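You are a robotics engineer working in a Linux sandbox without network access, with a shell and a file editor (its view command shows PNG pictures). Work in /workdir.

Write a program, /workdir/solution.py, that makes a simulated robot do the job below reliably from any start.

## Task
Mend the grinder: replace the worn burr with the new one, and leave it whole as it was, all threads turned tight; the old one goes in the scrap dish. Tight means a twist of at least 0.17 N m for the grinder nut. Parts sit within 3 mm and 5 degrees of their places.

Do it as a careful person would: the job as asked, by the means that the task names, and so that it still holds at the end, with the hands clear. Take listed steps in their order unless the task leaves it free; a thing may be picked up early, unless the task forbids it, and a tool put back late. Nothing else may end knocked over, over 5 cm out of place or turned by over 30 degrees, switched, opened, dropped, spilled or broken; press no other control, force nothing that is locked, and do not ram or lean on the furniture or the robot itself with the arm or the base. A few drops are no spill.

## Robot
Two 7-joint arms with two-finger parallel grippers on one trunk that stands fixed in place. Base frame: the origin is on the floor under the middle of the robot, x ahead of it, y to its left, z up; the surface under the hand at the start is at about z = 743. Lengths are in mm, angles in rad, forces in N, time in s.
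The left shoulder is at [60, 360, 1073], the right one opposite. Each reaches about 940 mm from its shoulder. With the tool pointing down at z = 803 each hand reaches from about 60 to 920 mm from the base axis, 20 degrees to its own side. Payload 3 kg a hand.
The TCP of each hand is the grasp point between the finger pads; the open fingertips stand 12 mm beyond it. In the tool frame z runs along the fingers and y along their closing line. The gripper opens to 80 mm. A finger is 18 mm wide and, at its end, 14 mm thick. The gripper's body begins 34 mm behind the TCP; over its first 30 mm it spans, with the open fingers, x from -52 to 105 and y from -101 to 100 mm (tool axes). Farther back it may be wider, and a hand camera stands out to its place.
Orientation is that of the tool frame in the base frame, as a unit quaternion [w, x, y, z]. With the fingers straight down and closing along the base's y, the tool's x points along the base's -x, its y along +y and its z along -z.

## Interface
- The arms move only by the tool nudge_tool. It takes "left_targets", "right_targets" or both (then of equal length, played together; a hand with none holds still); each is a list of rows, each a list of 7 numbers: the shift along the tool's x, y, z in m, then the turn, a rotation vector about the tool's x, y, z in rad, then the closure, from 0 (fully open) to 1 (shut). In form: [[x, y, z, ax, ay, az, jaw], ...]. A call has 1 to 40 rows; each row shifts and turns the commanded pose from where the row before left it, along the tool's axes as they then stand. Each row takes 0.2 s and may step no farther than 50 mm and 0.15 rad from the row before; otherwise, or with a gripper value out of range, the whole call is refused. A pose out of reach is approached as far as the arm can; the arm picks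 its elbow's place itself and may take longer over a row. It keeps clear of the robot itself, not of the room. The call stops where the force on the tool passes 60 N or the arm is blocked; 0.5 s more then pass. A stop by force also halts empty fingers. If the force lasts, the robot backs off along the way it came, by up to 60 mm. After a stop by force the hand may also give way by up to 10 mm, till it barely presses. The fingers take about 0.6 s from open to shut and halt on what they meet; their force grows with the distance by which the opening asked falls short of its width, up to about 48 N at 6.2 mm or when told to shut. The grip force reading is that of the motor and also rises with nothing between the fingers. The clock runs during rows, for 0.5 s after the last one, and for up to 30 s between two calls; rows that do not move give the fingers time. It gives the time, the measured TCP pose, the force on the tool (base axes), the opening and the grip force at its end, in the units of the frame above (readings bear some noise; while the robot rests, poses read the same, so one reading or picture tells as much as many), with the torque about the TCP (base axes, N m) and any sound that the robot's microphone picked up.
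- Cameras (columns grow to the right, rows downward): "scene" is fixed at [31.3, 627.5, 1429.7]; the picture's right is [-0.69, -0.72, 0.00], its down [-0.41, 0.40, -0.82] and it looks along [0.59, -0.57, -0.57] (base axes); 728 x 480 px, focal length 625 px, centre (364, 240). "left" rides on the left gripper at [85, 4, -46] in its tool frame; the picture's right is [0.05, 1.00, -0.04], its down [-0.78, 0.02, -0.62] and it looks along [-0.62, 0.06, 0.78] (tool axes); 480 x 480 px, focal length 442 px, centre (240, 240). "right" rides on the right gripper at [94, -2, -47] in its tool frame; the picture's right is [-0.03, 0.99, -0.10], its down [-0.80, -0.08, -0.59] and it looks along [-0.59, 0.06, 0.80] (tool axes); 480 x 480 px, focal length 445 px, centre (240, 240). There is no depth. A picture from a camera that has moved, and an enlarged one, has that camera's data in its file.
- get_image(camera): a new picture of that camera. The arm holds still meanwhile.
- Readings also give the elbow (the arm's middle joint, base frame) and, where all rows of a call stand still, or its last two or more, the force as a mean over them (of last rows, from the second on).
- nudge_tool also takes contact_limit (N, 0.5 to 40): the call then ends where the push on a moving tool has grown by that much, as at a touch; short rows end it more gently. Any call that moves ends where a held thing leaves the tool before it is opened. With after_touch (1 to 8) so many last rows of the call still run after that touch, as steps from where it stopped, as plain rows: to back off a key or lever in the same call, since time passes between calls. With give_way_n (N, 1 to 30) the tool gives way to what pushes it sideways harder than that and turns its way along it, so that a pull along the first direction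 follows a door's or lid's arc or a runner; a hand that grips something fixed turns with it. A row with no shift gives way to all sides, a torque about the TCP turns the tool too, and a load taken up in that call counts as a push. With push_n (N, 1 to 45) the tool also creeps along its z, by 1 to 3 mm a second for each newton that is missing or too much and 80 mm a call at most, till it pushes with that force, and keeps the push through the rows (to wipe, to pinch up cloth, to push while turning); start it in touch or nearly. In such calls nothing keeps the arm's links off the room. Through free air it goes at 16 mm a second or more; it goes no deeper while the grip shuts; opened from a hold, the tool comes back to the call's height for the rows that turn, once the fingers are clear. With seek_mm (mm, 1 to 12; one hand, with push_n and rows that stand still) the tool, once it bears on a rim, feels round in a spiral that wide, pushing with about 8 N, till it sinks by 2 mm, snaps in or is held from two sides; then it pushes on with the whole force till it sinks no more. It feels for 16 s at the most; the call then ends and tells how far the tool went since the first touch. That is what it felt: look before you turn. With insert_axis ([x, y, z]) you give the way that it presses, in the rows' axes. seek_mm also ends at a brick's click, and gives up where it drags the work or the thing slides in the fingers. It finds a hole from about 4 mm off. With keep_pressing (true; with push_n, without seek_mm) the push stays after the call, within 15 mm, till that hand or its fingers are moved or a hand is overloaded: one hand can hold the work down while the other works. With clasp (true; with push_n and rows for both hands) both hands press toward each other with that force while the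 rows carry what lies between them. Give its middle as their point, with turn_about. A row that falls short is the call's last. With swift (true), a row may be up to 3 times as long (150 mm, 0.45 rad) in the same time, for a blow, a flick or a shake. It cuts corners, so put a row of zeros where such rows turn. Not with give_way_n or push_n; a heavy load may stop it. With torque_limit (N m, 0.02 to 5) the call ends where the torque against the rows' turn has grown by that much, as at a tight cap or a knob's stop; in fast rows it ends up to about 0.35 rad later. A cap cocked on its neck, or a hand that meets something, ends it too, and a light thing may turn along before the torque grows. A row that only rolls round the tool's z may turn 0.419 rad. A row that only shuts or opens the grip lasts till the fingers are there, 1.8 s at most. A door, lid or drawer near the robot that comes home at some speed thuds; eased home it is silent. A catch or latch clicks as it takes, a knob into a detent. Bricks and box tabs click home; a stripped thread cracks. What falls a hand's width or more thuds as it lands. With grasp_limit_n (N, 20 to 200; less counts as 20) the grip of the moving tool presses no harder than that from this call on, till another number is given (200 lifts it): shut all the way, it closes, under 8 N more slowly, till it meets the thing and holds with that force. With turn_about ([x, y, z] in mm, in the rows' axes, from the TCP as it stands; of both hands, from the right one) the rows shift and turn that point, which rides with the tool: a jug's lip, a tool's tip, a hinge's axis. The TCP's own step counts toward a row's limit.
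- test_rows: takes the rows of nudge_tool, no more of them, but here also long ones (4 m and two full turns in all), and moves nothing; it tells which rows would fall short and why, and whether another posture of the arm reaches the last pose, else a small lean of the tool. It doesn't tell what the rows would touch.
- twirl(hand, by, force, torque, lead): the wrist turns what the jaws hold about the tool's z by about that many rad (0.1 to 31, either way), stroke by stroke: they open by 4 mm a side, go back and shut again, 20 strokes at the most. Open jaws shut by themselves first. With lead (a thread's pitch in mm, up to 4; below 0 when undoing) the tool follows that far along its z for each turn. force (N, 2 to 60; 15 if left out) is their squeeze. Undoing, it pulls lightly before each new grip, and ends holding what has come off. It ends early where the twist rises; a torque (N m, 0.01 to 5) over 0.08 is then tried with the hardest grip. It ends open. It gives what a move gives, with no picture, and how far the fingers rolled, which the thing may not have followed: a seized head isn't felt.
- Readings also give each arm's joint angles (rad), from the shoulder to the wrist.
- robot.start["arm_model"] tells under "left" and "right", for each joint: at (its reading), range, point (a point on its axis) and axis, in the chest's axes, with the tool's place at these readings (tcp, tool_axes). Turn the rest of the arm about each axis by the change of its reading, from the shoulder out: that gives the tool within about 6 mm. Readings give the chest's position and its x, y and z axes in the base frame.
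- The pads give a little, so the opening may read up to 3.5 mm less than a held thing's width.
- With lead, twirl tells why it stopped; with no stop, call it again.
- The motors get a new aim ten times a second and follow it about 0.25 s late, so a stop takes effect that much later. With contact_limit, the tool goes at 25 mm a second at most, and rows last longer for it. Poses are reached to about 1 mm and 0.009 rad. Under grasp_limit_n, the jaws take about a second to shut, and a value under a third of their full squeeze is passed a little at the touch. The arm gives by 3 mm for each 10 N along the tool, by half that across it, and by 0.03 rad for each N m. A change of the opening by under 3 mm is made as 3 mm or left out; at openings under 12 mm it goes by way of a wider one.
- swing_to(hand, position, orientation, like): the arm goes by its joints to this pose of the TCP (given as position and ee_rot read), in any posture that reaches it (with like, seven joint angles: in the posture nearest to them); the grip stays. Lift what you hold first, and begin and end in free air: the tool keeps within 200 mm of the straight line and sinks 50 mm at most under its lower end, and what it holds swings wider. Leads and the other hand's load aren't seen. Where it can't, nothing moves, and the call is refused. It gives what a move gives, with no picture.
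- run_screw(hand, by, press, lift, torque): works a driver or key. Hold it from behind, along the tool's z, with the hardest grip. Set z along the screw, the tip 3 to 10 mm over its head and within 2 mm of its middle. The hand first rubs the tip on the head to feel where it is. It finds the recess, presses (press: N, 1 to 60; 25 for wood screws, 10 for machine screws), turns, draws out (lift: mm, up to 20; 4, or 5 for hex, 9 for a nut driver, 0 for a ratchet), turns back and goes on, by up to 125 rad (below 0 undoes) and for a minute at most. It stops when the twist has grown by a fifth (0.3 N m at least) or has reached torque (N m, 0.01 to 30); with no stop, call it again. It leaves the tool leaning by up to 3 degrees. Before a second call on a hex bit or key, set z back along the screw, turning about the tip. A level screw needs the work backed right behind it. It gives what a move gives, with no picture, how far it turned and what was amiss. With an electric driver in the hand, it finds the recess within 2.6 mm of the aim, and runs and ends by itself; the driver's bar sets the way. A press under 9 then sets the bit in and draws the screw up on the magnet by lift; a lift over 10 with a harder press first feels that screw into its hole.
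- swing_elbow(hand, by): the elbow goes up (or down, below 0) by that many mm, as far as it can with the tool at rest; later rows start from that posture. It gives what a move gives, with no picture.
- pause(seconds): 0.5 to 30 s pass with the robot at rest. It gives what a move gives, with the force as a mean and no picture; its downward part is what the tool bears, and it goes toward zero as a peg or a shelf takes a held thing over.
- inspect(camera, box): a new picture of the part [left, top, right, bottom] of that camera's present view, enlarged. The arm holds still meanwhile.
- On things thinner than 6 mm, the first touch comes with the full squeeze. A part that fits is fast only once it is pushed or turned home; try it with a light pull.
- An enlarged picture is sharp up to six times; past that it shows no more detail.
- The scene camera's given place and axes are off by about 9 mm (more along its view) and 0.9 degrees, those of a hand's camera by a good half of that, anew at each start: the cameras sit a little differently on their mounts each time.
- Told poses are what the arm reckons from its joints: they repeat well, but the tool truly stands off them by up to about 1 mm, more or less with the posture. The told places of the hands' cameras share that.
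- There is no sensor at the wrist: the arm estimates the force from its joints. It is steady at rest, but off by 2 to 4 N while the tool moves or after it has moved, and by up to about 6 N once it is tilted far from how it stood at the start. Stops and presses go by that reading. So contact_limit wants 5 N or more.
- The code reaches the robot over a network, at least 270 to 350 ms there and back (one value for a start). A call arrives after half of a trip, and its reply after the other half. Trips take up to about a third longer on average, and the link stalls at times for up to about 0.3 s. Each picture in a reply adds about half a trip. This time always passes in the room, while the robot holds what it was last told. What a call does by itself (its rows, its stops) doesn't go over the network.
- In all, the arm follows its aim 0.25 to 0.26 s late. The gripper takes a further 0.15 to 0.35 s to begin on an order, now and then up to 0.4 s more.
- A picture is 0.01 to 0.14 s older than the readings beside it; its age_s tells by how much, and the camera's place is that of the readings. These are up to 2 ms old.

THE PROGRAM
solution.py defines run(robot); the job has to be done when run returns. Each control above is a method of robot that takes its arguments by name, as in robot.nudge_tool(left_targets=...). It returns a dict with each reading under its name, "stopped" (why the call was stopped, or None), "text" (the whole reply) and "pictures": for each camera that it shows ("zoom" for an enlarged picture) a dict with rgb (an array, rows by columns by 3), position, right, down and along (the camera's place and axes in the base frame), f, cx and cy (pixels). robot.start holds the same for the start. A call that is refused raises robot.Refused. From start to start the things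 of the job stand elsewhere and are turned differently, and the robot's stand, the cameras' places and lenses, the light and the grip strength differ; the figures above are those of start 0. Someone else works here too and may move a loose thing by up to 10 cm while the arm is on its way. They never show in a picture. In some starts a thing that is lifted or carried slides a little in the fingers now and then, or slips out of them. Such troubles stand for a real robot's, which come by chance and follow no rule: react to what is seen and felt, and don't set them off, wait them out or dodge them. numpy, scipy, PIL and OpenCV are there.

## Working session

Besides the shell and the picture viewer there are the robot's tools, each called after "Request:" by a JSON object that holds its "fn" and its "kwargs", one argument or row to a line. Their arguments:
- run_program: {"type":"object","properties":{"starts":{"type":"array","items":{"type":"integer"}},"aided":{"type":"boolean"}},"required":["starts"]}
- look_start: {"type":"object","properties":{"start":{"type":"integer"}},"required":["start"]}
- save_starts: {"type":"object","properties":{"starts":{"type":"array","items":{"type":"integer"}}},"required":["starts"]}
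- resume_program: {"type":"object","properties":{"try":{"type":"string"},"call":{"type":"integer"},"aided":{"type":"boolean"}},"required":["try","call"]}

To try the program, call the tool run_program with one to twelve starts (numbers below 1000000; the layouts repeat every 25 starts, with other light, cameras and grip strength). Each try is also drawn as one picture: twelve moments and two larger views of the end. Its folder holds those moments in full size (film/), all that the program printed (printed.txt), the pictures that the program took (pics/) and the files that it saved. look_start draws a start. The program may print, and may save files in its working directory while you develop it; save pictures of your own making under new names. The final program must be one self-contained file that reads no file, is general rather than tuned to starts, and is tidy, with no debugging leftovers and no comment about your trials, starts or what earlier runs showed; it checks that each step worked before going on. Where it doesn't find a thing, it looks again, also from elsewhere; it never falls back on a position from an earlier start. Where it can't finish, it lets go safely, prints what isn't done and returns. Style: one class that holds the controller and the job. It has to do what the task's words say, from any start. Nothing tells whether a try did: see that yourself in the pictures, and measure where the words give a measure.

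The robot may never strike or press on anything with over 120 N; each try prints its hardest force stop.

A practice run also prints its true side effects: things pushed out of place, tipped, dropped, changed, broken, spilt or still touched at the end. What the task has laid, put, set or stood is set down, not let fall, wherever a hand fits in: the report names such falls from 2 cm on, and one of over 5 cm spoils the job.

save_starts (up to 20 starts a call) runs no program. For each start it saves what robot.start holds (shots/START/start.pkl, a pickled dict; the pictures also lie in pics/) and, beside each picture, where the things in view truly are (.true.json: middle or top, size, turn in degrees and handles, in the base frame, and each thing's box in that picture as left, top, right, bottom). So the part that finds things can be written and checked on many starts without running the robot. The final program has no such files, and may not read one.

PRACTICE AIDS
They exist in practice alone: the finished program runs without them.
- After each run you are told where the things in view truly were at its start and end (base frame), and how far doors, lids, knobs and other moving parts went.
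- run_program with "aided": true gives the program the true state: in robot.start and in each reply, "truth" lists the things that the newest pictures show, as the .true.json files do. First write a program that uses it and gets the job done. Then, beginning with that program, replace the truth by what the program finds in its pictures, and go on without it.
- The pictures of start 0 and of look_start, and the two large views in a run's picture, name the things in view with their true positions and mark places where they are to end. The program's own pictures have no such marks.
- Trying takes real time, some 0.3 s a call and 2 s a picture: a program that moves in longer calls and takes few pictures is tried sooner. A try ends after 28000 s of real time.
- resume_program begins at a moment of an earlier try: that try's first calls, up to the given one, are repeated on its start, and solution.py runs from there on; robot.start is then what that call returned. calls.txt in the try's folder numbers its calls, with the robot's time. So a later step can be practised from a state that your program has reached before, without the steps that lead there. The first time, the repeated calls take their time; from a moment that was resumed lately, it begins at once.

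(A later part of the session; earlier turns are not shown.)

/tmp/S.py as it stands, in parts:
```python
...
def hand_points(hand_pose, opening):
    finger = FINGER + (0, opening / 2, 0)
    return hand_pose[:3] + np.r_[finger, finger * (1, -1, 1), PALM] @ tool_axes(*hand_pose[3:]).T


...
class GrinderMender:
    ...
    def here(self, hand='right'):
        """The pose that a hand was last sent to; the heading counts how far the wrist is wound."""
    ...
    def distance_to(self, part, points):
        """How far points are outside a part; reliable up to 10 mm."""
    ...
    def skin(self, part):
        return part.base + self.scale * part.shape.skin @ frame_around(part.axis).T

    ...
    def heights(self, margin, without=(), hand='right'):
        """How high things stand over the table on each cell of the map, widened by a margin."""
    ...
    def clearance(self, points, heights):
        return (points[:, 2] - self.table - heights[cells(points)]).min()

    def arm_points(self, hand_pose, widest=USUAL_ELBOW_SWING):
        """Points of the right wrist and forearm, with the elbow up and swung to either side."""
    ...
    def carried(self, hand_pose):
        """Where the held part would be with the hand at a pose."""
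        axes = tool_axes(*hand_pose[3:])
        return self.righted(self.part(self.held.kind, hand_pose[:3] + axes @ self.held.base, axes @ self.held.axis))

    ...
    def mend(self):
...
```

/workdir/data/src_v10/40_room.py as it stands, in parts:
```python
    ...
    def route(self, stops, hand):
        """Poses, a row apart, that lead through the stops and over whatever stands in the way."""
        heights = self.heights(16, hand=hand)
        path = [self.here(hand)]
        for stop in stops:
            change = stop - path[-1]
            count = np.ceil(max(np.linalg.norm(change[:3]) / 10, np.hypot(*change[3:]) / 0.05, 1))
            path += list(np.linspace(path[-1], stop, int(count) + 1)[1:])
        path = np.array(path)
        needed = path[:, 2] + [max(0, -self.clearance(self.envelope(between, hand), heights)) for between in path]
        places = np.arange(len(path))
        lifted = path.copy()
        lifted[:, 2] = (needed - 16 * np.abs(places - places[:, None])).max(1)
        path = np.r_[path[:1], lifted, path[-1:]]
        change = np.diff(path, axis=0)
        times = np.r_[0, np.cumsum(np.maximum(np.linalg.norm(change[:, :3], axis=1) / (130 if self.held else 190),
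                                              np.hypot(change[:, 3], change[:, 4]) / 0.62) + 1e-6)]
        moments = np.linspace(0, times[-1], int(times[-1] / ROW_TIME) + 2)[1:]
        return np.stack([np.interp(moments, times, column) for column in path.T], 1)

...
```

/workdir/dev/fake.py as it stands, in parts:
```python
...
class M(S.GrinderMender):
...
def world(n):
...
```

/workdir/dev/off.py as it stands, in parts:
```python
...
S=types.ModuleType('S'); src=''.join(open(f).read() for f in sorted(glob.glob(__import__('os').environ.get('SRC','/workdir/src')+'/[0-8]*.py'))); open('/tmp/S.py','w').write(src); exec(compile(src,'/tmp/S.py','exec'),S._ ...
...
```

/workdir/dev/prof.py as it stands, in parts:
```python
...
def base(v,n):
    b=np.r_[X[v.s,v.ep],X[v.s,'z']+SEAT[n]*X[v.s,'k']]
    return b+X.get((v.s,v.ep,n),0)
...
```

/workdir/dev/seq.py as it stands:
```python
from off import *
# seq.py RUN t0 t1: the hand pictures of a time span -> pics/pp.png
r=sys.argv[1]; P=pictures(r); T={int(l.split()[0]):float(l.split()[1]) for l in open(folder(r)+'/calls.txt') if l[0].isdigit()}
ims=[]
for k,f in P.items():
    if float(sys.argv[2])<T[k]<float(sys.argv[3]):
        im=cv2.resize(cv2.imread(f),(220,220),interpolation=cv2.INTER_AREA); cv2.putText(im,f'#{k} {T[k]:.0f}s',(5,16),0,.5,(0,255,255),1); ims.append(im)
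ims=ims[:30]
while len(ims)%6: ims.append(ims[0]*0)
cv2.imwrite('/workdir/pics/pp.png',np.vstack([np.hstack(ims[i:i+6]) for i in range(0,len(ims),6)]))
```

View /workdir/runs/062_start205/film.png

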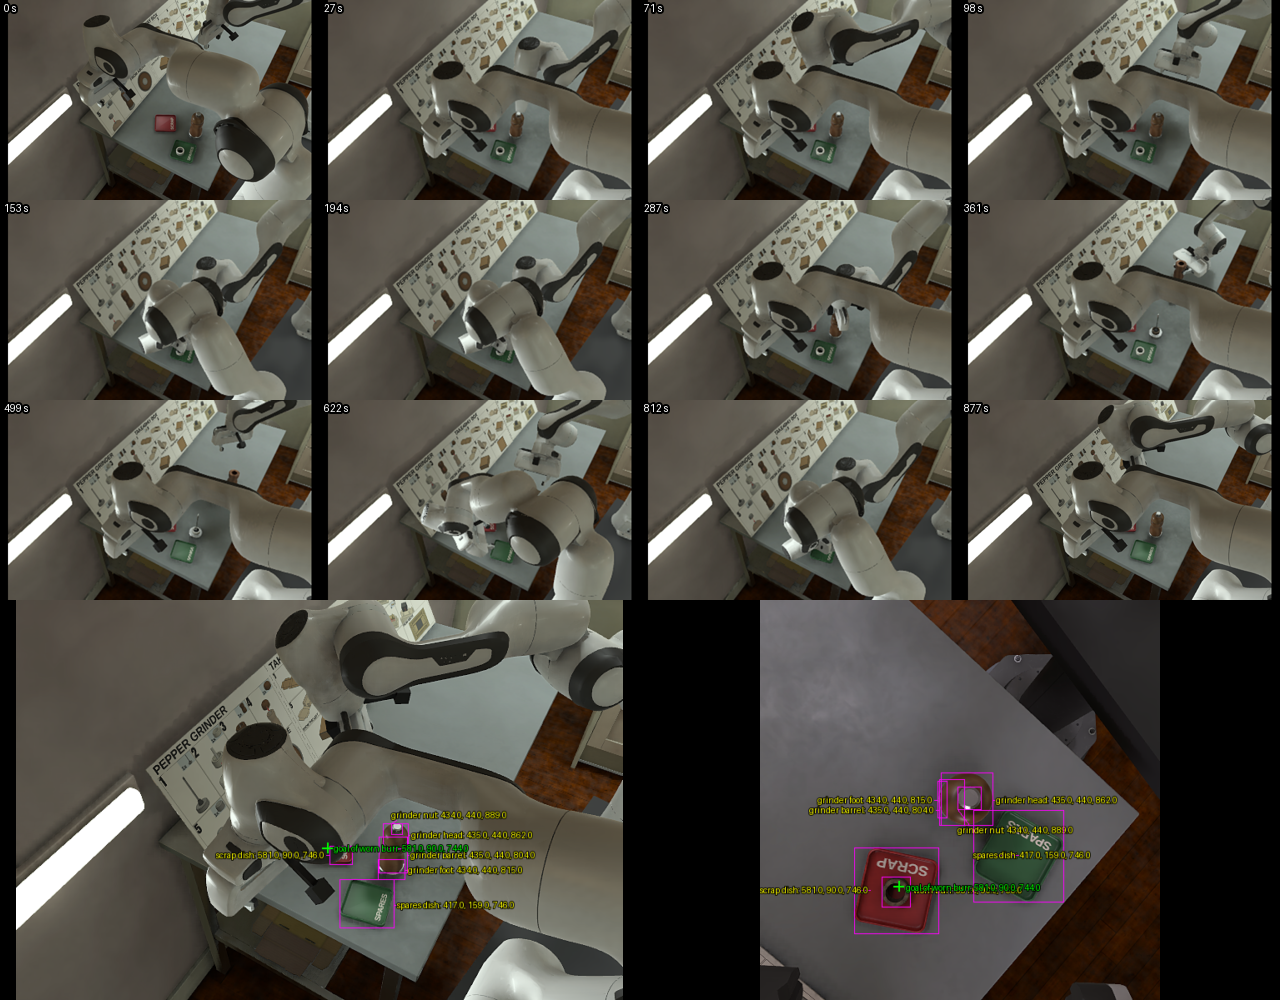

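```bash
cd /workdir && python dev/seq.py 062_start205 440 540; cat src/50_finding.py
```

```text
    # ---------------------------------------------------------------- finding things

    def view_pose(self, target, distance, turn, dip):
        heading = self.from_shoulder('right', target)[0] + turn * DEG
        eye = distance * self.eye_axes[:, 2] + self.eye_at
        return pose(target - tool_axes(heading, dip * DEG) @ eye, heading, dip * DEG)

    def look_at(self, target, distance, turns=(180,), dips=(60, 70, 80, 90)):
        """Look at a point from the first of the given sides that the arm reaches with ease and has room at."""
        heights = self.heights(16)
        if not self.held:
            self.opening['right'] = FULL_OPENING
        for extra in (0, 60, 120):
            poses = [self.view_pose(target, distance + extra, turn, dip) for turn in turns for dip in dips]
            for view_pose in sorted(poses, key=lambda view_pose: max(self.strain(view_pose), 3)):
                points = np.r_[hand_points(view_pose, FULL_OPENING), self.arm_points(view_pose)]
                if self.clearance(points, heights) > 20 and self.travel(view_pose):
                    return self.look()
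        return None

    def survey(self, places):
        for place in places:
            view = self.look_at(np.array([*place, self.table]), 490)
            if view:
                yield view

    def assembled(self, base, kinds=('foot', 'barrel', 'head', 'nut')):
        """Parts in their places in a grinder that stands on a point."""
        return [self.part(kind, base + UP * SEAT[kind] * self.scale) for kind in kinds]

    def tiles(self, view, size):
        """The middles of the squares of the table in which a view shows anything at all."""
        gaps, shown = self.unfold(view, view.gaps.min(0))
        busy = (inset(~(shown & (gaps < 2) & self.top)) < 0.6 * size)[::size // CELL, ::size // CELL]
        return [np.array([*place, self.table]) for place in MAP[::size // CELL, ::size // CELL][busy]]

    def has_colour(self, view, name, part):
        pixels, inside, _ = self.project(view, self.skin(part))
        x, y = pixels[inside].astype(int).T
        low, high = REDNESS[name]
        return inside.any() and low < np.median(view.tint[y, x, 0]) - self.table_tint[0] < high

    def glimpse(self, view, build):
        """Search a whole view for the parts that build puts at a place: likely finds, with their agreement."""
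        matches = [(*self.sweep(view, build(tile), square(44, 4)), tile) for tile in self.tiles(view, 80)]
        finds = []
        for _, shift, tile in sorted(matches, key=RATING)[-5:]:
            parts = build(tile + shift)
            self.fit([view], parts, [4, 3, 2, 2])
            finds.append((self.agreement(view, parts), parts))
        return finds

    def look_round(self, base):
        """Views of the grinder from several sides; none if it is not there."""
        views = []
        for height, distance, turns, dips in ((90, 340, (180,), (90,)), (125, 190, (345,), (90,)),
                                              (125, 190, (230,), (90,)), (125, 190, (115,), (90,)),
                                              (90, 245, (60, 45), (8, 25))):
            view = self.look_at(base + UP * height, distance, turns, dips)
            if view:
                if self.sweep(view, self.assembled(base), square(44, 2))[0] < 0.33:
                    return []
                views.append(view)
        return views

    def fit_grinder(self, base, scale, near_views, far_views):
        """Fit the whole grinder and the camera to views, from one first guess. Gives the agreement and the result."""
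        (self.eye_at, self.eye_axes), self.scale = self.mount, scale
        parts, views = self.assembled(base), [copy(view) for view in near_views]
        top = parts[2:]
        for view in views:
            view.error = self.sweep(view, top, self.sweep(view, parts, square(44, 2))[1] + square(12, 2))[1]
        self.fit(views, top, [12, 10, 8, 6, 4], shift=(15, 15, 10), calibrate=True)
        parts = self.assembled(top[0].base - UP * SEAT['head'] * self.scale)
        for view in map(copy, far_views):
            match, view.error = self.sweep(view, parts, square(30, 2))
            if match > 0.55:
                views.append(view)
        self.fit(views, parts, [16, 14, 12, 10, 8, 6, 5, 4, 3, 3, 2, 2, 2],
                 shift=(15, 15, 10), play=(0.5, 0.5, 0.3), calibrate=True)
        agreement = np.mean([self.agreement(view, parts) * (np.abs(view.error).max() < 2)
                             for view in views[:len(near_views)]])
        return agreement, parts, (self.eye_at, self.eye_axes), self.scale

    def calibrate(self, base, far_views, least):
        """Find the grinder's place and size, the height of the table, and how the camera truly sits on the hand.
        Tells whether the result has at least so much agreement."""
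        views = self.look_round(base)
        if len(views) < 4:
            return False
        fits = [self.fit_grinder(base + UP * rise, scale, views, far_views)
                for scale in (0.95, 1, 1.05) for rise in (-8, 0, 8)]
        agreement, parts, (self.eye_at, self.eye_axes), self.scale = max(fits, key=RATING)
        if agreement < least:
            (self.eye_at, self.eye_axes), self.scale = self.mount, 1.
            return False
        self.table = parts[0].base[2]
        self.sharpness = min(1, self.sharpness * agreement / 0.72)
        self.things = {part.kind: part for part in parts}
        self.things['worn burr'] = self.part('burr', parts[0].base + UP * SEAT['burr'] * self.scale)
        return True

    def sight_grinder(self, views):
        """The likeliest find of the whole grinder on the table, if there is one."""
        finds = [(agreement, parts) for view in views for agreement, parts in self.glimpse(view, self.assembled)
                 if self.has_colour(view, 'barrel', parts[1]) and inset(~self.top)[cells(parts[0].base)] < 20]
        return max([(0.27, None), *finds], key=RATING)[1]

    def get_bearings(self):
        """Find the table, the grinder and the dishes."""
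        for places, least in ((SURVEY, 0.52), (WIDER_SURVEY + SURVEY, 0.48), (SURVEY[::-1] + WIDER_SURVEY, 0.4)):
            views = list(self.survey(places))
            for middle in [WORKPLACE, *np.array(SURVEY)]:
                self.map_table(views, middle)
                parts = self.sight_grinder(views)
                if parts:
                    self.things = {part.kind: part for part in parts}
                    if not self.calibrate(parts[0].base, views, least):
                        break
                    self.map_table(views, middle)
                    self.spot_dishes(views)
                    return
        raise RuntimeError('the grinder was not found')

    def seat_error(self, part):
        """How far a part is from its place in the grinder: sideways and upward."""
        offset = part.base - self.things['foot'].base
        return np.hypot(*offset[:2]), offset[2] - SEAT[part.kind] * self.scale

    def on_shaft(self, part):
        return np.linalg.norm((self.middle(part) - self.things['foot'].base)[:2]) < 14

    def seated(self, part):
        sideways, upward = self.seat_error(part)
        return sideways < 3.5 and abs(upward) < 3 and self.upright(part, 5)

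    def stack(self):
        return [part for part in self.things.values() if self.on_shaft(part)]

    def spot(self, view, parts, radius=30, **freedom):
        """Find parts in a view near where they are thought to be, and note their place."""
        screens = [self.carried(self.here())] if self.held else []
        rough = self.sweep(view, parts, square(radius, 2))[1]
        away = 2 * unit((parts[0].base - self.camera(view)[0]) * (1 - UP))
        trials = []
        for shift in (0, rough, rough - away, rough + away):
            trial = [self.part(part.kind, part.base + shift, part.axis) for part in parts]
            self.fit([view], trial, [6, 4, 3, 2, 2], screens=screens, **freedom)
            trials.append((self.agreement(view, trial, screens), trial))
        agreement, best = max(trials, key=RATING)
        if agreement < SEEN:
            return False
        for part, found in zip(parts, best):
            part.base, part.axis = found.base, found.axis
        return True

    def check_stack(self, radius=16):
        """Look, from where the hand is, that the foot and what is on its shaft have stayed in place."""
        if not self.spot(self.look(), self.stack(), radius, play=(0.7, 0.7, 0)):
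            raise LookupError('the grinder is not where it was')

    def view_of(self, part):
        """A near view of a part: from where the hand is, if that will do."""
        at, axes = self.measured('right')
        sight = (self.middle(part) - at) @ axes - self.eye_at
        distance = 230 + 0.5 * part.shape.height
        if np.linalg.norm(sight) < distance + 40 and unit(sight) @ self.eye_axes[:, 2] > np.cos(16 * DEG):
            return self.look()
        turn = np.clip((self.here()[3] - self.from_shoulder('right', part.base)[0]) / DEG, 100, 260)
        return self.look_at(self.middle(part), distance, (turn, 180), (85, 95)) or self.look()

    def sight_stack(self):
        """Look for the foot and what is on its shaft, where a lost part may sit too and hide the rest."""
        foot, stack = self.things['foot'], self.stack()
        extras = [[]] + [[name.split()[-1]] for name in self.lost]

        def look_closely(radius):
            view = self.view_of(foot)
            return any(self.spot(view, stack + self.assembled(foot.base, kinds), radius, play=(0.7, 0.7, 0.3))
                       for kinds in extras)

        def build(base, kinds):
            moved = [self.part(part.kind, part.base - foot.base + base, part.axis) for part in stack]
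            return moved + self.assembled(base, kinds)

        if look_closely(60):
            return True
        for view in self.survey([foot.base[:2]] + SURVEY):
            finds = [find for kinds in extras for find in self.glimpse(view, partial(build, kinds=kinds))]
            agreement, found = max(finds, key=RATING, default=(0, None))
            if agreement > 0.5:
                for part, place in zip(stack, found):
                    part.base = place.base
                if look_closely(30):
                    return True
        return False

    def find_stack(self):
        if not self.sight_stack():
            raise RuntimeError('the grinder no longer stands in view')

    def find_dish(self, name):
        """Look closely where a dish was last seen, and then all over the table."""
        views = self.survey(SURVEY[::-1] + WIDER_SURVEY)
        while True:
            for turns in ((100, 60), (180, 140)):
                if name in self.dishes:
                    view = self.look_at(self.dishes.pop(name).middle, 340, turns)
                    if view and name in self.spot_dishes([view]):
                        return self.dishes[name]
            view = next(views, None)
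            if not view:
                raise RuntimeError(f'the {name} was not found')
            if name in self.spot_dishes([view]):
                return self.dishes[name]

    def resting(self, kind, place, axis):
        """A part that rests on the table or in a dish, with its middle over a place."""
        part = self.part(kind, place, axis)
        part.base[:2] += (place - self.middle(part))[:2]
        part.base[2] += self.floor_under(place) - self.skin(part)[:, 2].min()
        return part

    def strays(self, view):
        """Places on the bare table where a view shows something that is not accounted for."""
        edges = (np.sqrt((view.slopes ** 2).sum((0, 3))) > 0.07).astype(np.uint8)
        for part in self.things.values():
            hull = cv2.convexHull(np.clip(self.project(view, self.skin(part))[0], -3000, 3000).astype(np.int32))
            cv2.polylines(cv2.fillConvexPoly(edges, hull, 0), [hull], True, 0, 14)
        edges, shown = self.unfold(view, edges)
        odd = (edges > 0) & shown & (inset(self.top) > 10) & (self.heights(14) == 0)
        patches, count = ndimage.label(inset(~odd) < 10)
        places = [MAP[odd & (patches == number + 1)] for number in range(count)]
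        return [np.array([*place.mean(0), self.table]) for place in places if len(place) > 25]

    def guesses(self, name, view, place, radius):
        """The likeliest ways in which a part rests near a place or on the shaft, best first."""
        kind, foot = name.split()[-1], self.things['foot']
        others = [part for other, part in self.things.items() if other != name]
        shifts, trials = square(radius, 3), []
        for other in others:
            shifts = shifts[np.linalg.norm((place + shifts - self.middle(other))[:, :2], axis=1) > other.shape.radius]
        for axis in [UP, -UP, *compass(np.arange(0, 360, 20) * DEG)] if len(shifts) else []:
            match, shift = self.sweep(view, [self.resting(kind, place, axis)], shifts)
            trials.append((match, self.resting(kind, place + shift, axis)))
        parts = [part for _, part in trials[:2] + sorted(trials[2:], key=RATING)[-4:]]
        for axis in (UP, -UP):
            part = self.resting(kind, foot.base, axis)
            lifts = np.arange(SEAT[kind], 164, 2.)[:, None, None] * UP * self.scale
            part.base += self.sweep(view, [part], (lifts + square(6, 2)).reshape(-1, 3))[1]
            parts.append(part)
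        rated = []
        for part in parts:
            self.fit([view], [part], [5, 4, 3, 2, 2], shift=(10, 10, 1), tilt=0.15, screens=others)
            if self.has_colour(view, name, part):
                rated.append((self.agreement(view, [part], others), part))
        return sorted(rated, key=RATING, reverse=True)

    def weigh(self, part, views, others):
        """Fit a part to close views. Gives how many edges it explains, its mean agreement, and the part."""
        views = [copy(view) for view in views]
        self.fit(views, [part], [12, 9, 6, 4, 3, 2, 2], shift=(10, 10, 5), tilt=0.2, screens=others)
        agreement = np.array([self.agreement(view, [part], others) for view in views])
        lengths = [len(self.outline(view, [part], others)[0]) for view in views]
        return (agreement - 0.4) @ lengths, agreement.mean(), part

    def jiggled(self, part):
        """A part as it might lie if it leant on a rim or a neighbour."""
        moved = self.resting(part.kind, self.middle(part), unit(part.axis + self.dice.normal(0, 0.1, 3)))
        moved.base += np.r_[self.dice.normal(0, 2.5, 2), self.dice.uniform(0, 4)]
        return moved

    def confirm(self, name, middle):
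        """Look at a place closely from two sides, and note how the part lies if it is there. Of the ways that fit,
        the one that explains the most edges wins: that tells a part's two ends apart."""
        others = [part for other, part in self.things.items() if other != name]
        distance = 170 + SHAPES[name.split()[-1]].height
        views = [self.look_at(middle, distance, turns, (85, 95, 70)) for turns in ((120, 90), (240, 190))]
        views = [view for view in views if view]
        guesses = [part for view in views for _, part in self.guesses(name, view, middle, 30)[:4]]
        fits = []
        while guesses and len(fits) < 60:
            fits += [self.weigh(part, views, others) for guess in guesses for part in (guess, self.flipped(guess))]
            _, agreement, likeliest = max(fits, key=itemgetter(1))
            guesses = [self.jiggled(likeliest) for _ in range(4)] if 0.3 < agreement < 0.6 else []
        fits = [fit for fit in fits if fit[1] > SEEN]
        if fits:
            self.spot_dishes(views)
            self.things[name] = self.righted(max(fits, key=RATING)[2])
            self.lost.pop(name, None)
        return bool(fits)

    def hunt(self, name):
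        """Search for a part that is not where it was thought to be: there first, then all over the table."""
        last, tried = self.lost[name], []
        for view in self.survey([last[:2]] + SURVEY + WIDER_SURVEY):
            self.spot_dishes([view])
            places = [(0.35 - np.linalg.norm((place - last)[:2]) / 2000, place) for place in self.strays(view)]
            places += [(0, dish.middle) for dish in self.dishes.values()]
            finds = [(agreement + bonus, self.middle(guess))
                     for bonus, place in places for agreement, guess in self.guesses(name, view, place, 48)[:1]]
            for rating, middle in sorted(finds, key=RATING, reverse=True)[:3]:
                if rating > 0.55 and sum(np.linalg.norm(middle - old) < 30 for old in tried) < 2:
                    if self.confirm(name, middle):
                        return
                    tried.append(middle)
        raise RuntimeError(f'the {name} was not found')

    def still_there(self, name):
        """Look whether a part is about where it was thought to be, and note just where."""
        part = self.things[name]
        if self.on_shaft(part):
            view, others = self.view_of(part), [other for other in self.stack() if other is not part]
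            return self.spot(view, self.stack(), play=(0.7, 0.7, 1.5)) and self.agreement(view, [part], others) > 0.45
        if not self.upright(part):
            return self.confirm(name, self.middle(part))
        view = self.view_of(part)
        self.spot_dishes([view])
        part.base[2] = max(part.base[2], self.floor_under(part.base))
        return self.spot(view, [part])

    def find(self, name):
        if name in self.things and not self.still_there(name):
            self.lost[name] = self.middle(self.things.pop(name))
        if name in self.lost:
            in_view = self.sight_stack()
            self.hunt(name)
            if not in_view:
                self.find_stack()
        return self.things[name]
```

View /workdir/pics/pp.png

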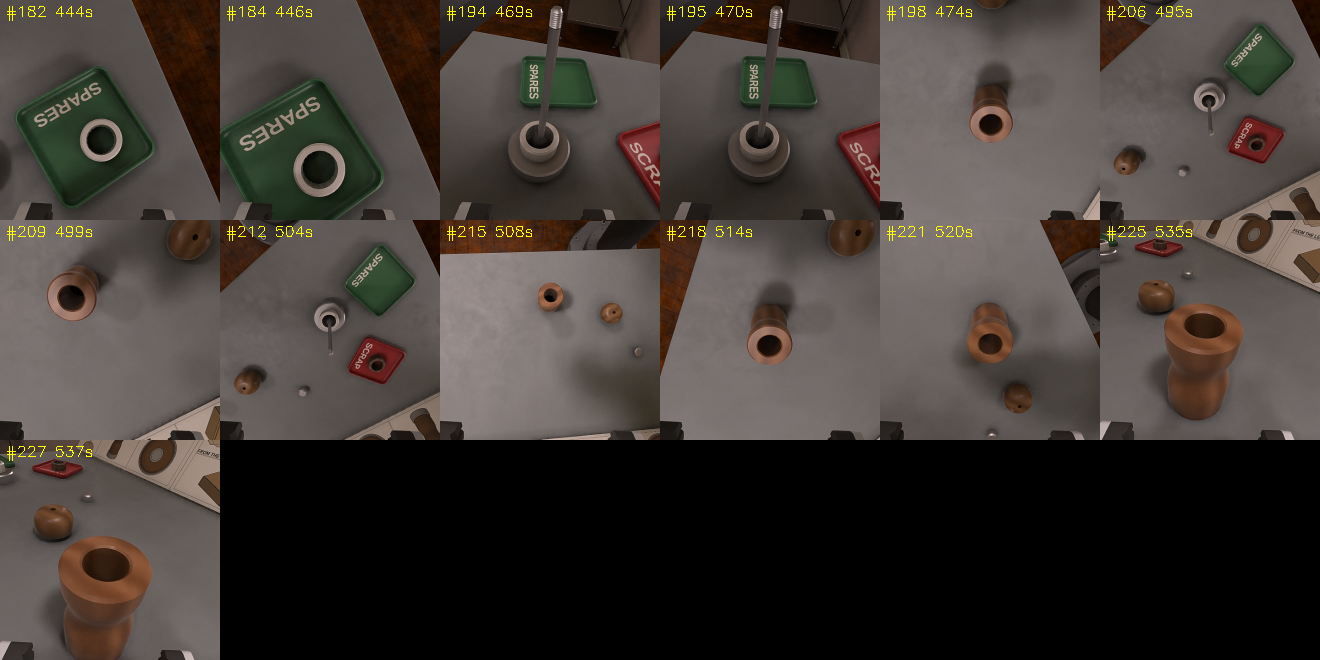

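```bash
cd /workdir && for r in 029_start2 033_start14 033_start2 035_start78 039_start13 039_start18 039_start21 039_start7 040_start21 040_start7 048_start32 048_start38 048_start43 048_start46 058_start157; do echo "== $r"; f=runs/$r/log.txt; [ -f $f ] || continue; n=$(grep -n "barrel slipped" $f | head -1 | cut -d: -f1); head -$n $f | grep -c "DROP barrel"; head -$n $f | grep "      \. " | tail -1 | cut -c1-110; tail -n +$n $f | grep "TRUE grinder barrel" | head -3 | cut -c1-120; done
```

```text
== 029_start2
1
#131 329s       . go>dropping r 1 [ 603.3 -492.1  126.3] [55 10] e [0.5 1.0 0.7] F [1.0 0.1 3.0] Tz 0.12 op 0.
#203 469s     TRUE grinder barrel [610.0, -609.0, 812.0] tilt 2 yaw -91.0
#204 471s     TRUE grinder barrel [612.0, -609.0, 785.0] tilt 1 yaw -91.0
#221 504s     TRUE grinder barrel [584.0, -172.0, 972.0] tilt 1 yaw -47.0
== 033_start14
1
#202 474s       . go>dropping r 1 [ 775.0 -142.2  212.2] [66 10] e [-0.4 -0.0  0.4] F [-3.0 -2.3 -0.5] Tz -0.0
#225 519s     TRUE grinder barrel [553.0, -276.0, 832.0] tilt 6 yaw 136.0
#226 522s     TRUE grinder barrel [881.0, -220.0, 833.0] tilt 6 yaw 136.0
#227 526s     TRUE grinder barrel [882.0, -220.0, 780.0] tilt 3 yaw 136.0
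== 033_start2
1
#131 332s       . go>dropping r 1 [ 492.1 -432.6  170.8] [54 10] e [ 0.6  0.0 -0.0] F [2.6 0.3 2.3] Tz 0.2 op 
#151 370s     TRUE grinder barrel [496.0, -279.0, 767.0] tilt 90 yaw -169.0
#152 372s     TRUE grinder barrel [494.0, -280.0, 767.0] tilt 90 yaw -169.0
#154 378s     TRUE grinder barrel [431.0, -611.0, 841.0] tilt 21 yaw 162.0
== 035_start78
0
#213 542s       . follow>go r 21 [ 544.5 -440.1  113.8] [51 10] e [0.0 0.0 0.0] F [ 0.3  1.3 -2.9] Tz 0.24 op 
#237 597s     TRUE grinder barrel [532.0, -129.0, 1012.0] tilt 0 yaw -122.0
#238 602s     TRUE grinder barrel [533.0, -129.0, 936.0] tilt 0 yaw -122.0
#239 607s     TRUE grinder barrel [533.0, -130.0, 859.0] tilt 2 yaw -121.0
== 039_start13
1
#164 415s       . go>dropping r 1 [ 549.5 -265.8  152.1] [83 10] e [-0.6 -0.3  0.0] F [-1.0  1.0  2.4] Tz -0.1
#188 461s     TRUE grinder barrel [479.0, -360.0, 856.0] tilt 73 yaw -112.0
#189 470s     TRUE grinder barrel [518.0, -493.0, 890.0] tilt 34 yaw 147.0
#190 476s     TRUE grinder barrel [548.0, -582.0, 850.0] tilt 6 yaw 88.0
== 039_start18
1
#142 400s       . go>dropping r 1 [ 541.1 -468.2  177.8] [56 10] e [ 1.3 -0.1  0.7] F [-1.8  3.2  3.9] Tz -0.4
#166 451s     TRUE grinder barrel [597.0, -444.0, 769.0] tilt 90 yaw 88.0
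#190 504s     TRUE grinder barrel [567.0, -518.0, 845.0] tilt 57 yaw 110.0
#191 508s     TRUE grinder barrel [550.0, -580.0, 845.0] tilt 30 yaw 117.0
== 039_start21
1
#133 356s       . go>dropping r 1 [ 683.3 -115.3  228.5] [78 10] e [ 0.6 -0.2 -0.3] F [ 0.1 -3.3 -4.8] Tz 0.05
#156 402s     TRUE grinder barrel [777.0, -153.0, 843.0] tilt 87 yaw -80.0
#157 405s     TRUE grinder barrel [791.0, -220.0, 831.0] tilt 87 yaw -89.0
#158 409s     TRUE grinder barrel [791.0, -220.0, 778.0] tilt 87 yaw -89.0
== 039_start7
1
#134 344s       . go>dropping r 1 [494.9 -31.9 246.2] [98 10] e [ 0.1 -0.4  0.1] F [ 3.9 -4.4  0.1] Tz 0.01 op
#157 390s     TRUE grinder barrel [606.0, -103.0, 839.0] tilt 88 yaw 122.0
#158 399s     TRUE grinder barrel [609.0, -289.0, 852.0] tilt 21 yaw -41.0
#159 402s     TRUE grinder barrel [610.0, -341.0, 847.0] tilt 2 yaw -76.0
== 040_start21
1
#134 348s       . go>dropping r 1 [ 682.6 -114.9  229.0] [78 10] e [0.4 0.1 0.0] F [ 0.7 -3.7 -5.8] Tz 0.17 op
== 040_start7
1
#134 336s       . go>dropping r 1 [495.1 -32.1 245.7] [98 10] e [-0.2  0.1 -0.2] F [ 2.4 -2.3  0.9] Tz -0.04 o
#157 382s     TRUE grinder barrel [475.0, -200.0, 886.0] tilt 58 yaw -167.0
#158 391s     TRUE grinder barrel [535.0, -316.0, 850.0] tilt 18 yaw 105.0
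#159 393s     TRUE grinder barrel [550.0, -341.0, 847.0] tilt 8 yaw 87.0
== 048_start32
1
#134 349s       . go>dropping r 1 [494.5 -28.4 223.9] [98 10] e [-0.1 -0.1  0.0] F [-5.1 -0.9  7.3] Tz -0.77 o
#135 350s     TRUE grinder barrel [618.0, -60.0, 777.0] tilt 90 yaw 54.0
#157 398s     TRUE grinder barrel [610.0, -341.0, 847.0] tilt 6 yaw 10.0
#158 402s     TRUE grinder barrel [610.0, -340.0, 796.0] tilt 6 yaw 10.0
== 048_start38
1
#164 428s       . go>dropping r 1 [ 377.0 -425.8  177.5] [66 10] e [ 0.7 -0.1 -1.0] F [ 2.0 -1.0 -2.1] Tz 0.33
#188 475s     TRUE grinder barrel [506.0, -420.0, 865.0] tilt 84 yaw 40.0
#189 484s     TRUE grinder barrel [518.0, -543.0, 860.0] tilt 42 yaw -45.0
#190 491s     TRUE grinder barrel [519.0, -639.0, 814.0] tilt 6 yaw -156.0
== 048_start43
1
#142 387s       . go>dropping r 1 [ 457.2 -421.4  169.8] [56 10] e [ 0.5 -0.2  0.4] F [ 3.8  0.8 -3.5] Tz 0.06
#165 439s     TRUE grinder barrel [431.0, -610.0, 840.0] tilt 6 yaw 27.0
#166 443s     TRUE grinder barrel [432.0, -609.0, 789.0] tilt 6 yaw 27.0
#167 445s     TRUE grinder barrel [429.0, -608.0, 787.0] tilt 0 yaw 31.0
== 048_start46
1
#132 346s       . go>dropping r 1 [ 690.0 -108.7  221.7] [78 10] e [-0.2 -0.3 -0.2] F [ 0.1  1.5 -1.6] Tz -0.2
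== 058_start157
0
#135 354s       . follow>go r 14 [ 545.6 -321.8  111.5] [74 10] e [0.0 0.0 0.0] F [-0.1 -0.4 -2.1] Tz -0.31 op
#159 411s     TRUE grinder barrel [550.0, -340.0, 845.0] tilt 0 yaw -151.0
#160 415s     TRUE grinder barrel [551.0, -340.0, 794.0] tilt 0 yaw -151.0
#227 550s     TRUE grinder barrel [478.0, 56.0, 997.0] tilt 0 yaw -108.0
```

```bash
cd /workdir && for r in 041_start106 046_start147 046_start148 050_start160 050_start161; do echo "== $r"; cat runs/$r/printed.txt | cut -c1-150; tail -1 runs/$r/calls.txt; done; cat src/70_nut.py
```

```text
== 041_start106
Trying again: the barrel slipped out of the fingers.
Trying again: the barrel is not where it was.
The grinder is mended.
404 999.0 s get_image
== 046_start147
Trying again: the barrel slipped out of the fingers.
Giving up: the barrel was not found. Not done: lay aside the barrel, scrap the worn burr, put on the new burr, put on the barrel, put on the head, put
167 408.2 s get_image
== 046_start148
Trying again: the barrel slipped out of the fingers.
The grinder is mended.
378 879.1 s get_image
== 050_start160
Trying again: the barrel slipped out of the fingers.
The grinder is mended.
401 944.4 s get_image
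== 050_start161
Trying again: the barrel slipped out of the fingers.
Trying again: the head is not where it was.
The grinder is mended.
400 951.3 s get_image
    # ---------------------------------------------------------------- the nut

    def steady(self):
        """Take the barrel's waist with the left hand and press the grinder onto the table."""
        barrel = self.things['barrel']
        waist = barrel.base + UP * GRASP['barrel'] * self.scale
        self.travel(self.view_pose(waist, 300, 60, 40))
        self.check_stack()
        heights = self.heights(8, [name for name, part in self.things.items() if self.on_shaft(part)], 'left')

        def cost(hold):
            points = np.concatenate([hand_points(backed(hold, back), FULL_OPENING) for back in (0, 30, 60, 90)])
            return self.strain(hold, 'left') + max(0, 13 - self.clearance(points, heights)) + 10 * hold[4]

        bearing = self.from_shoulder('left', waist)[0]
        holds = [pose(waist, bearing - turn * DEG, dip * DEG) for turn in range(30, 111, 8) for dip in (3, 8)]
        self.opening['left'] = FULL_OPENING
        for hold in sorted(holds, key=cost)[:6]:
            if self.travel(backed(hold, 90), 'left', then=[hold]):
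                break
        else:
            raise RuntimeError('the left hand cannot reach the grinder')
        self.steadying = backed(hold, 90)
        self.check_stack(6)
        hold[:2] = barrel.base[:2]
        self.steadying = hold
        self.go(backed(hold, 50), hand='left', speed=60)
        if self.creep(hold, hand='left') > 3 and self.creep(hold, hand='left') > 3:
            raise LookupError('the left hand met something on its way to the barrel')
        if self.grip(0, 'left') < 0.6 * self.width('barrel'):
            raise LookupError('the left hand missed the barrel')
        down = (-UP @ self.aim['left'][1]).round(3).tolist()
        self.nudge('left', [[0.] * 6 + [1.]] * 10, push_n=24, insert_axis=down, keep_pressing=True)

    def stop_steadying(self):
        """The fingers open while they still press down, so that they cannot drag the grinder along."""
        if self.steadying is not None:
            self.grip(self.state['left_opening'] + 8, 'left')
            self.aim['left'] = self.measured('left')
            self.grip(FULL_OPENING, 'left')
            self.go(shifted(backed(self.here('left'), 90), UP * 15), hand='left', speed=70)
            self.steadying = None
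            self.travel(LEFT_REST, 'left')

    @staticmethod
    def roll(angle, opening, sink=0., rows=4):
        """Rows that turn the right hand about its own axis; a positive angle tightens."""
        row = [0., 0., round(sink / rows / 1000, 4), 0., 0., round(angle / rows, 4), 1 - opening / FULL_OPENING]
        return [row] * rows

    def new_grip(self, heading):
        """Rows that open the fingers, turn them to a heading, and shut them on the nut again."""
        nut, start = self.things['nut'], self.here()
        loose = self.width('nut') + 10
        return (self.roll(0, loose, rows=1) * bool(self.opening['right'] < loose - 1)
                + self.roll(start[3] - heading, loose, start[2] - nut.base[2] - GRASP['nut']) + self.roll(0, 0, rows=1))

    def work_nut(self, rows):
        if self.nudge('right', rows):
            raise LookupError(f"turning the nut was stopped: {self.state['stopped']}")
        if self.state['right_opening'] < 0.6 * self.width('nut'):
            raise LookupError('the fingers missed the nut')

    def lag(self):
        """How far the right hand is held below its aim."""
        return self.aim['right'][0][2] - self.measured('right')[0][2]

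    def unscrew(self):
        """Undo the nut stroke by stroke, till it comes up with a light pull."""
        self.steady()
        nut = self.things['nut']
        first = self.steadying[3] + 2 * np.pi - STROKE / 2
        grasp = pose(nut.base + UP * GRASP['nut'], first)
        self.opening['right'] = self.gape('nut')
        if not self.travel(backed(grasp), then=[grasp]):
            raise LookupError('the right hand cannot reach the nut')
        self.close_on('nut', grasp)
        self.tight, rows = False, []
        highest = self.table + self.shaft_top() - NUT_CHAMFER
        for _ in range(60):
            self.work_nut(rows + self.roll(-STROKE, 0, -LEAD) + self.roll(0, 0, -3, 1))
            if self.lag() < 1.5:
                self.work_nut(self.roll(0, 0, -4, 2))
                if self.lag() < 2:
                    nut.base = np.r_[self.measured('right')[0][:2], highest + 7]
                    return self.hold('nut')
            nut.base[2] = min(nut.base[2] + LEAD, highest)
            rows = self.new_grip(first)
        raise LookupError('the nut does not come off')

    def screw_on(self):
        """Turn the held nut onto the shaft under a light push. It is let go once a pull shows that it has caught."""
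        first = self.steadying[3] + 2 * np.pi + STROKE / 2
        tip = self.over_shaft(self.shaft_top(), first, self.hover(first))
        for offset in [0 * UP, *1.6 * compass(np.array([0, 180, 60, 240, 120, 300]) * DEG)]:
            self.creep(shifted(tip, offset + UP * 12))
            self.creep(shifted(tip, offset - UP * 4), limit=8)
            self.work_nut(self.roll(0, 0, 2.5, 1) + self.roll(STROKE, 0, 1))
            self.work_nut(self.roll(0, 0, self.lag() - 3.5, 2))
            if self.lag() > 1.7:
                base = np.r_[self.things['foot'].base[:2], self.table + self.shaft_top() - NUT_CHAMFER]
                self.things['nut'], self.held = self.part('nut', base), None
                return self.tighten(first)
            self.creep(shifted(self.here(), UP * 6))
        raise self.refusal('does not catch the thread')

    def turn_down(self, first, twist):
        """Give the nut one stroke. Tells whether that was cut short because it took so much twist."""
        nut, head = self.things['nut'], self.things['head']
        self.work_nut(self.new_grip(first))
        self.nudge('right', self.roll(STROKE, 0, LEAD, 5), torque_limit=twist)
        nut.base[2] = max(head.base[2] + head.shape.height * self.scale, nut.base[2] - LEAD)
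        return 'torque' in (self.state['stopped'] or '')

    def tighten(self, first):
        """Run the nut down till it resists stroke after stroke."""
        resisted = []
        while sum(resisted[-5:]) < 4:
            if len(resisted) > 60:
                raise RuntimeError('the nut does not get tight')
            resisted.append(self.turn_down(first, TIGHT))
        self.turn_down(first, LAST_TWIST)
        self.tight = True
        self.grip(self.gape('nut'))
        self.go(backed(self.here()), speed=70)
```

```bash
cd /workdir && python - <<'EOF'
p='src/40_room.py'; s=open(p).read()
s=s.replace('''        """Poses, a row apart, that lead through the stops and over whatever stands in the way."""
''','''        """Poses, a row apart, that lead through the stops and over whatever stands in the way.
        The barrel is brought down early and carried low, since it can topple and roll away."""
''')
s=s.replace('''        path = np.array(path)
        needed =''','''        path = np.array(path)
        if hand == 'right' and self.held and self.held.kind == 'barrel':
            path[1:, 2] = np.minimum(path[1:, 2], path[-1, 2])
        needed =''')
open(p,'w').write(s)
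EOF
diff -r src data/src_v10
cat dev/fuzz.py | head -70; cat dev/fake.py | head -60; ls runs/058_*/state.pkl
```

```text
diff -r src/40_room.py data/src_v10/40_room.py
131,132c131
<         """Poses, a row apart, that lead through the stops and over whatever stands in the way.
<         The barrel is brought down early and carried low, since it can topple and roll away."""
---
>         """Poses, a row apart, that lead through the stops and over whatever stands in the way."""
140,141d138
<         if hand == 'right' and self.held and self.held.kind == 'barrel':
<             path[1:, 2] = np.minimum(path[1:, 2], path[-1, 2])
"""planner on shuffled layouts, with a rough reach limit"""
from fake import *
import io,contextlib
def test_rows(s,**k):
    h='left' if 'left_targets' in k else 'right'; p,R,_=s.P[h]; rows=k[h+'_targets']; assert len(rows)<=40
    for r in rows:
        p=p+R@r[:3]*1000; R=R@S.rotation(r[3:6])
        if np.linalg.norm(p-207*R[:,2]-[60,-360*S.SIDE[h],1073])>np.interp(np.degrees(np.arcsin(-R[2,2].clip(-1,1))),[20,50],[780,795]): return dict(text='would fall short')
    return dict(text='ok')
Fake.test_rows=test_rows
def shuffled(seed):
    rng=np.random.default_rng(seed); m=world(seed%25)
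    while True:
        G=np.r_[rng.uniform(340,770),rng.uniform(-230,80),m.table]
        A,B=(G+rng.uniform(112,hi)*S.compass(rng.uniform(a,b)*DEG) for a,b,hi in((55,200,290),(-35,190,235)))
        nn=S.compass(rng.uniform(-22,22)*DEG); far=max(P@nn for P in (G,A,B))+rng.uniform(75,220)
        if np.linalg.norm(A-B)>130 and min(P@nn for P in (G,A,B))>far-430 and max(A[1],B[1])<225 and min(A[0],B[0])>330 and max(np.hypot(P[0]-60,P[1]+360) for P in (G,A,B))<820: break
    m.things={p.kind:p for p in m.assembled(G)}; m.things['worn burr']=m.part('burr',G+UP*21*m.scale)
    for k,P in (('spares dish',A),('scrap dish',B)): m.dishes[k]=types.SimpleNamespace(middle=P,half=rng.uniform(49,54,2),angle=rng.uniform(0,1.57))
    d=m.dishes['spares dish']; room=d.half-3-19.5*m.scale
    m.truth={'new burr':m.part('burr',A+UP*4+(rng.uniform(-1,1,2)*room)@S.compass(d.angle+np.array([0,90*DEG])))}
    beyond=S.MAP@nn[:2]-far
    m.ground=np.clip(1.5*beyond,0,290).astype(np.float32); m.top=(beyond<5)&(beyond>-490)&(S.MAP[...,1]<290)&(S.MAP[...,1]>-700)
    return m
if __name__=='__main__':
    for n in eval(sys.argv[1]):
        m=shuffled(n); t=time.time(); o=io.StringIO(); b=m.truth['new burr'].base.copy()
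        with contextlib.redirect_stdout(o): m.mend()
        txt=o.getvalue().strip().split('\n'); G=m.things['foot'].base
        print(n,'OK' if txt==['The grinder is mended.'] else 'ODD',len(m.out),G[:2].astype(int),(b-G)[:2].astype(int),(m.dishes['scrap dish'].middle-G)[:2].astype(int),f"sim {m.state['time_s']:.0f} cpu {time.time()-t:.0f}",*[x[:70] for x in dict.fromkeys(txt)][:4] if len(txt)>1 or 'mended' not in txt[0] else '',flush=True)
"""planner smoke test: ideal robot, no pictures"""
import sys,json; sys.path.insert(0,'/workdir/dev')
from off import *
from scipy.spatial.transform import Rotation
DEG=S.DEG;UP=S.UP
class Fake:
    class Refused(Exception): pass
    def __init__(s,st):
        s.start=st; s.s={k:v for k,v in st.items() if k!='pictures'}; s.s['text']=''; s.s['stopped']=None; s.P={}
        for h in ('left','right'):
            w,x,y,z=st[h+'_ee_rot']; s.P[h]=[np.array(st[h+'_position'],float),Rotation.from_quat([x,y,z,w]).as_matrix(),np.pi*S.SIDE[h]]
    def test_rows(s,**k):
        assert len(list(k.values())[0])<=40,len(list(k.values())[0]); return dict(text='ok')
    def pause(s,**k): return s.s
    def nudge_tool(s,**k):
        h='left' if 'left_targets' in k else 'right'; rows=k[h+'_targets']; p,R,hd=s.P[h]; assert 1<=len(rows)<=40; json.dumps(k)
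        for r in rows:
            assert np.linalg.norm(r[:3])<=.05 and np.linalg.norm(r[3:6])<=(.419 if r[3]==r[4]==0 else .15) and 0<=r[6]<=1,r
            p=p+R@r[:3]*1000; R=R@S.rotation(r[3:6]); a=np.arctan2(R[0,1],-R[1,1]); hd+=(a-hd+np.pi)%(2*np.pi)-np.pi
        s.P[h]=[p,R,hd]; q=Rotation.from_matrix(R).as_quat(); b=np.arctan2(p[1]+360*S.SIDE[h],p[0]-60)
        s.s=dict(s.s); s.s.update({h+'_position':p,h+'_ee_rot':[q[3],*q[:3]],h+'_joint angles':[0]*6+[np.pi-S.SIDE[h]*(hd-b)],'time_s':s.s['time_s']+.2*len(rows)+.85})
        m=s.m; near=min(m.things.values(),key=lambda t:np.linalg.norm(t.base+t.axis*S.GRASP.get(t.kind,999)-p),default=None)
        s.s[h+'_opening']=max(80*(1-rows[-1][6]),m.held.width if m.held and h=='right' else m.width(near.kind) if near else 0)
        s.s['stopped']='torque' if 'torque_limit' in k and p[2]<m.table+152.5*m.scale+15 else None
        import traceback
        if traceback.extract_stack()[-4].name=='screw_on' and rows[-1][2]<0: s.s['right_position']=p-UP*3
        return s.s
class M(S.GrinderMender):
    def look(s): return types.SimpleNamespace()
    def spot(s,*a,**k): return True
    def agreement(s,*a): return 1
    def spot_dishes(s,v): return list(s.dishes)
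    def hunt(s,name): s.things[name]=s.truth.pop(name); del s.lost[name]
    def rel(s,g): return f"h{(g[3]-s.from_shoulder('right',g)[0])/DEG:.0f} d{g[4]/DEG:.0f} z{g[2]-s.table:.0f} s{s.strain(g):.1f}"
    def close_on(s,name,g): s.out.append(f"P {name[:4]} "+s.rel(g)); super().close_on(name,g)
    def let_go(s,part):
        if not s.on_shaft(part): s.out.append(f"R {(part.base-s.things['foot'].base)[:2].astype(int)} "+s.rel(s.here())+f" t{np.degrees(np.arccos(s.carried(s.here()).axis[2].clip(-1,1))):.0f}")
        super().let_go(part)
    def get_bearings(s): pass
    def find_dish(s,n): s.look_at(s.dishes[n].middle,340,(100,60)); return s.dishes[n]
def world(n):
    T={}
    for f in glob.glob(f'/workdir/shots/{n}/pics/*.true.json')+glob.glob(f'/workdir/shots/{n+25}/pics/*.true.json'):
        for t in json.load(open(f))['things']: T[t['name']]=t
    r=Fake(pickle.load(open(f'/workdir/shots/{n}/start.pkl','rb'))); m=r.m=M(r); f=T['grinder foot']; m.out=[]
    m.table=f['foot_top_z'][0]; m.scale=f['size'][2]/161; G=np.r_[f['centre'][:2],m.table]
    m.things={p.kind:p for p in m.assembled(G)}; m.things['worn burr']=m.part('burr',G+UP*21*m.scale)
    m.truth={'new burr':m.part('burr',np.r_[T['burr']['centre'][:2],m.table+4])}
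    T.setdefault('scrap dish',dict(centre=G+[110,110,0],size=[98,103],yaw=0)); T.setdefault('spares dish',dict(centre=T['burr']['centre'],size=[98,103],yaw=0))
    for k in ('scrap dish','spares dish'): m.dishes[k]=types.SimpleNamespace(middle=np.r_[T[k]['centre'][:2],m.table],half=np.array(T[k]['size'][:2])/2+2,angle=T[k]['yaw']*DEG)
    L=T.get('grinder leaflet') or T.get('box leaflet') or dict(yaw=-90,centre=[max(800,G[0]+120,T['scrap dish']['centre'][0]+90)+100,0],size=[0,200])
    nn=S.compass((L['yaw']+90)*DEG)[:2]; beyond=S.MAP@nn-(nn@L['centre'][:2]-L['size'][1]/2)
    m.ground=np.clip(1.5*beyond,0,290).astype(np.float32); m.top=(beyond<5)&(beyond>-490)&(S.MAP[...,1]<280)&(S.MAP[...,1]>-700)
    return m
if __name__=='__main__':
    for n in eval(sys.argv[1]):
        m=world(n); t=time.time(); m.mend(); print(n,m.things['foot'].base[:2],f"sim {m.state['time_s']:.0f} cpu {time.time()-t:.0f}",' | '.join(m.out))
runs/058_start107/state.pkl
runs/058_start132/state.pkl
runs/058_start136/state.pkl
runs/058_start139/state.pkl
runs/058_start157/state.pkl
runs/058_start161/state.pkl
runs/058_start164/state.pkl
runs/058_start182/state.pkl
```

```bash
cd /workdir && nproc && cat > dev/low.py <<'EOF'
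"""the barrel's routes in the planner smoke test"""
from fake import *
follow=M.follow
def spy(s,path,hand,then):
    if s.held and s.held.kind=='barrel' and path[-1][2]<s.here()[2]:
        foot=s.things['foot'].base; H=s.heights(0)
        U=np.array([[np.linalg.norm((s.carried(p).base-foot)[:2]),s.carried(p).base[2]-s.table] for p in path])
        gap=min(s.distance_to(t,np.r_[s.skin(s.carried(p))[::7],S.hand_points(p,50)]).min() for p in path for t in s.things.values())
        cl=min(s.clearance(np.r_[s.skin(s.carried(p))[::7],S.hand_points(p,50),s.arm_points(p)],H) for p in path)
        s.note=f"gap {gap:.0f} under {cl:.0f} "+' '.join(f'{a:.0f}/{b:.0f}' for a,b in U[::2])
    follow(s,path,hand,then)
M.follow=spy
for n in eval(sys.argv[1]):
    m=world(n); m.mend(); print(n,m.note,flush=True)
EOF
for i in 0 1 2 3; do (timeout 550 python dev/low.py "range($i,25,4)" > /tmp/low$i.txt 2>&1 &) ; done; sleep 5; while pgrep -f dev/low.py >/dev/null; do sleep 5; done; cat /tmp/low?.txt | grep -v "is mended" | sort -n; cat /tmp/low?.txt | grep -c "is mended"
```

```text
2
0 gap 10 under 52 24/209 56/181 79/138 101/94 129/55 176/52 225/52
1 gap 10 under 31 25/203 61/175 87/132 112/88 144/58 178/91 228/92 279/92 313/59 360/52 410/52
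2 gap 10 under 50 26/211 62/183 88/139 113/95 141/52 185/65 236/67 283/56 333/52 384/52
3 gap 10 under 34 25/215 61/188 86/145 111/101 136/57 170/84 216/95 266/95 313/83 346/52 396/52
4 gap 10 under 32 25/210 60/183 85/140 110/96 136/54 181/66 218/93 268/94 318/92 348/54 397/52
5 gap 10 under 31 25/203 60/177 85/134 110/90 140/55 176/85 224/92 274/92 315/73 354/52 403/52
6 gap 10 under 50 25/206 61/179 86/135 111/91 141/52 188/58 235/67 285/67 329/52 379/52
7 gap 10 under 43 25/204 60/178 85/135 110/92 138/52 187/58 222/88 270/83 304/52 354/52 404/52
8 gap 10 under 39 26/210 61/182 87/138 113/93 141/52 192/52 232/74 275/93 326/92 358/55 408/52
9 gap 10 under 49 25/208 61/181 86/137 111/93 138/52 186/58 219/92 270/92 306/63 351/52 401/52
10 gap 10 under 31 25/209 61/182 86/138 111/94 140/53 179/78 223/93 274/93 322/85 354/52 405/52
11 gap 10 under 48 26/217 60/187 84/142 109/97 135/60 184/68 231/59 278/52
12 gap 10 under 49 25/213 61/186 86/142 112/97 137/53 187/52 231/67 282/67 327/52 378/52
13 gap 10 under 32 25/211 59/183 83/139 107/95 140/65 178/72 219/55 269/55
14 gap 10 under 39 25/207 60/178 85/134 110/90 140/52 184/67 235/66 279/52 330/52
15 gap 10 under 51 25/213 60/187 85/144 110/101 135/57 178/58 223/67 273/67 314/52 364/52 414/52
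16 gap 10 under 48 26/204 62/173 88/129 115/84 150/52 195/64 246/66 295/58 344/52 396/52
17 gap 10 under 31 25/206 60/181 84/138 108/95 135/54 182/62 229/63 273/52 322/52
18 gap 10 under 42 26/216 62/189 88/145 114/100 140/56 186/62 236/68 288/68 328/94 379/95 421/74 461/52
19 gap 10 under 31 25/211 61/184 87/139 112/95 139/52 182/73 223/94 274/94 323/86 355/52 406/52
20 gap 10 under 52 26/209 62/181 88/137 114/93 143/52 195/52 240/67 285/52 336/52 387/52 439/52
21 gap 10 under 52 25/220 58/193 79/147 100/102 122/57 170/52
22 gap 10 under 32 25/207 60/181 85/137 110/94 138/53 186/62 222/91 272/87 303/52 353/52 403/52
23 gap 10 under 39 25/208 59/180 83/137 107/93 134/52 176/67 226/66 268/52 318/52
24 gap 10 under 31 26/209 62/181 87/137 113/92 145/57 180/92 231/93 282/93 317/60 365/52 416/52
25
```

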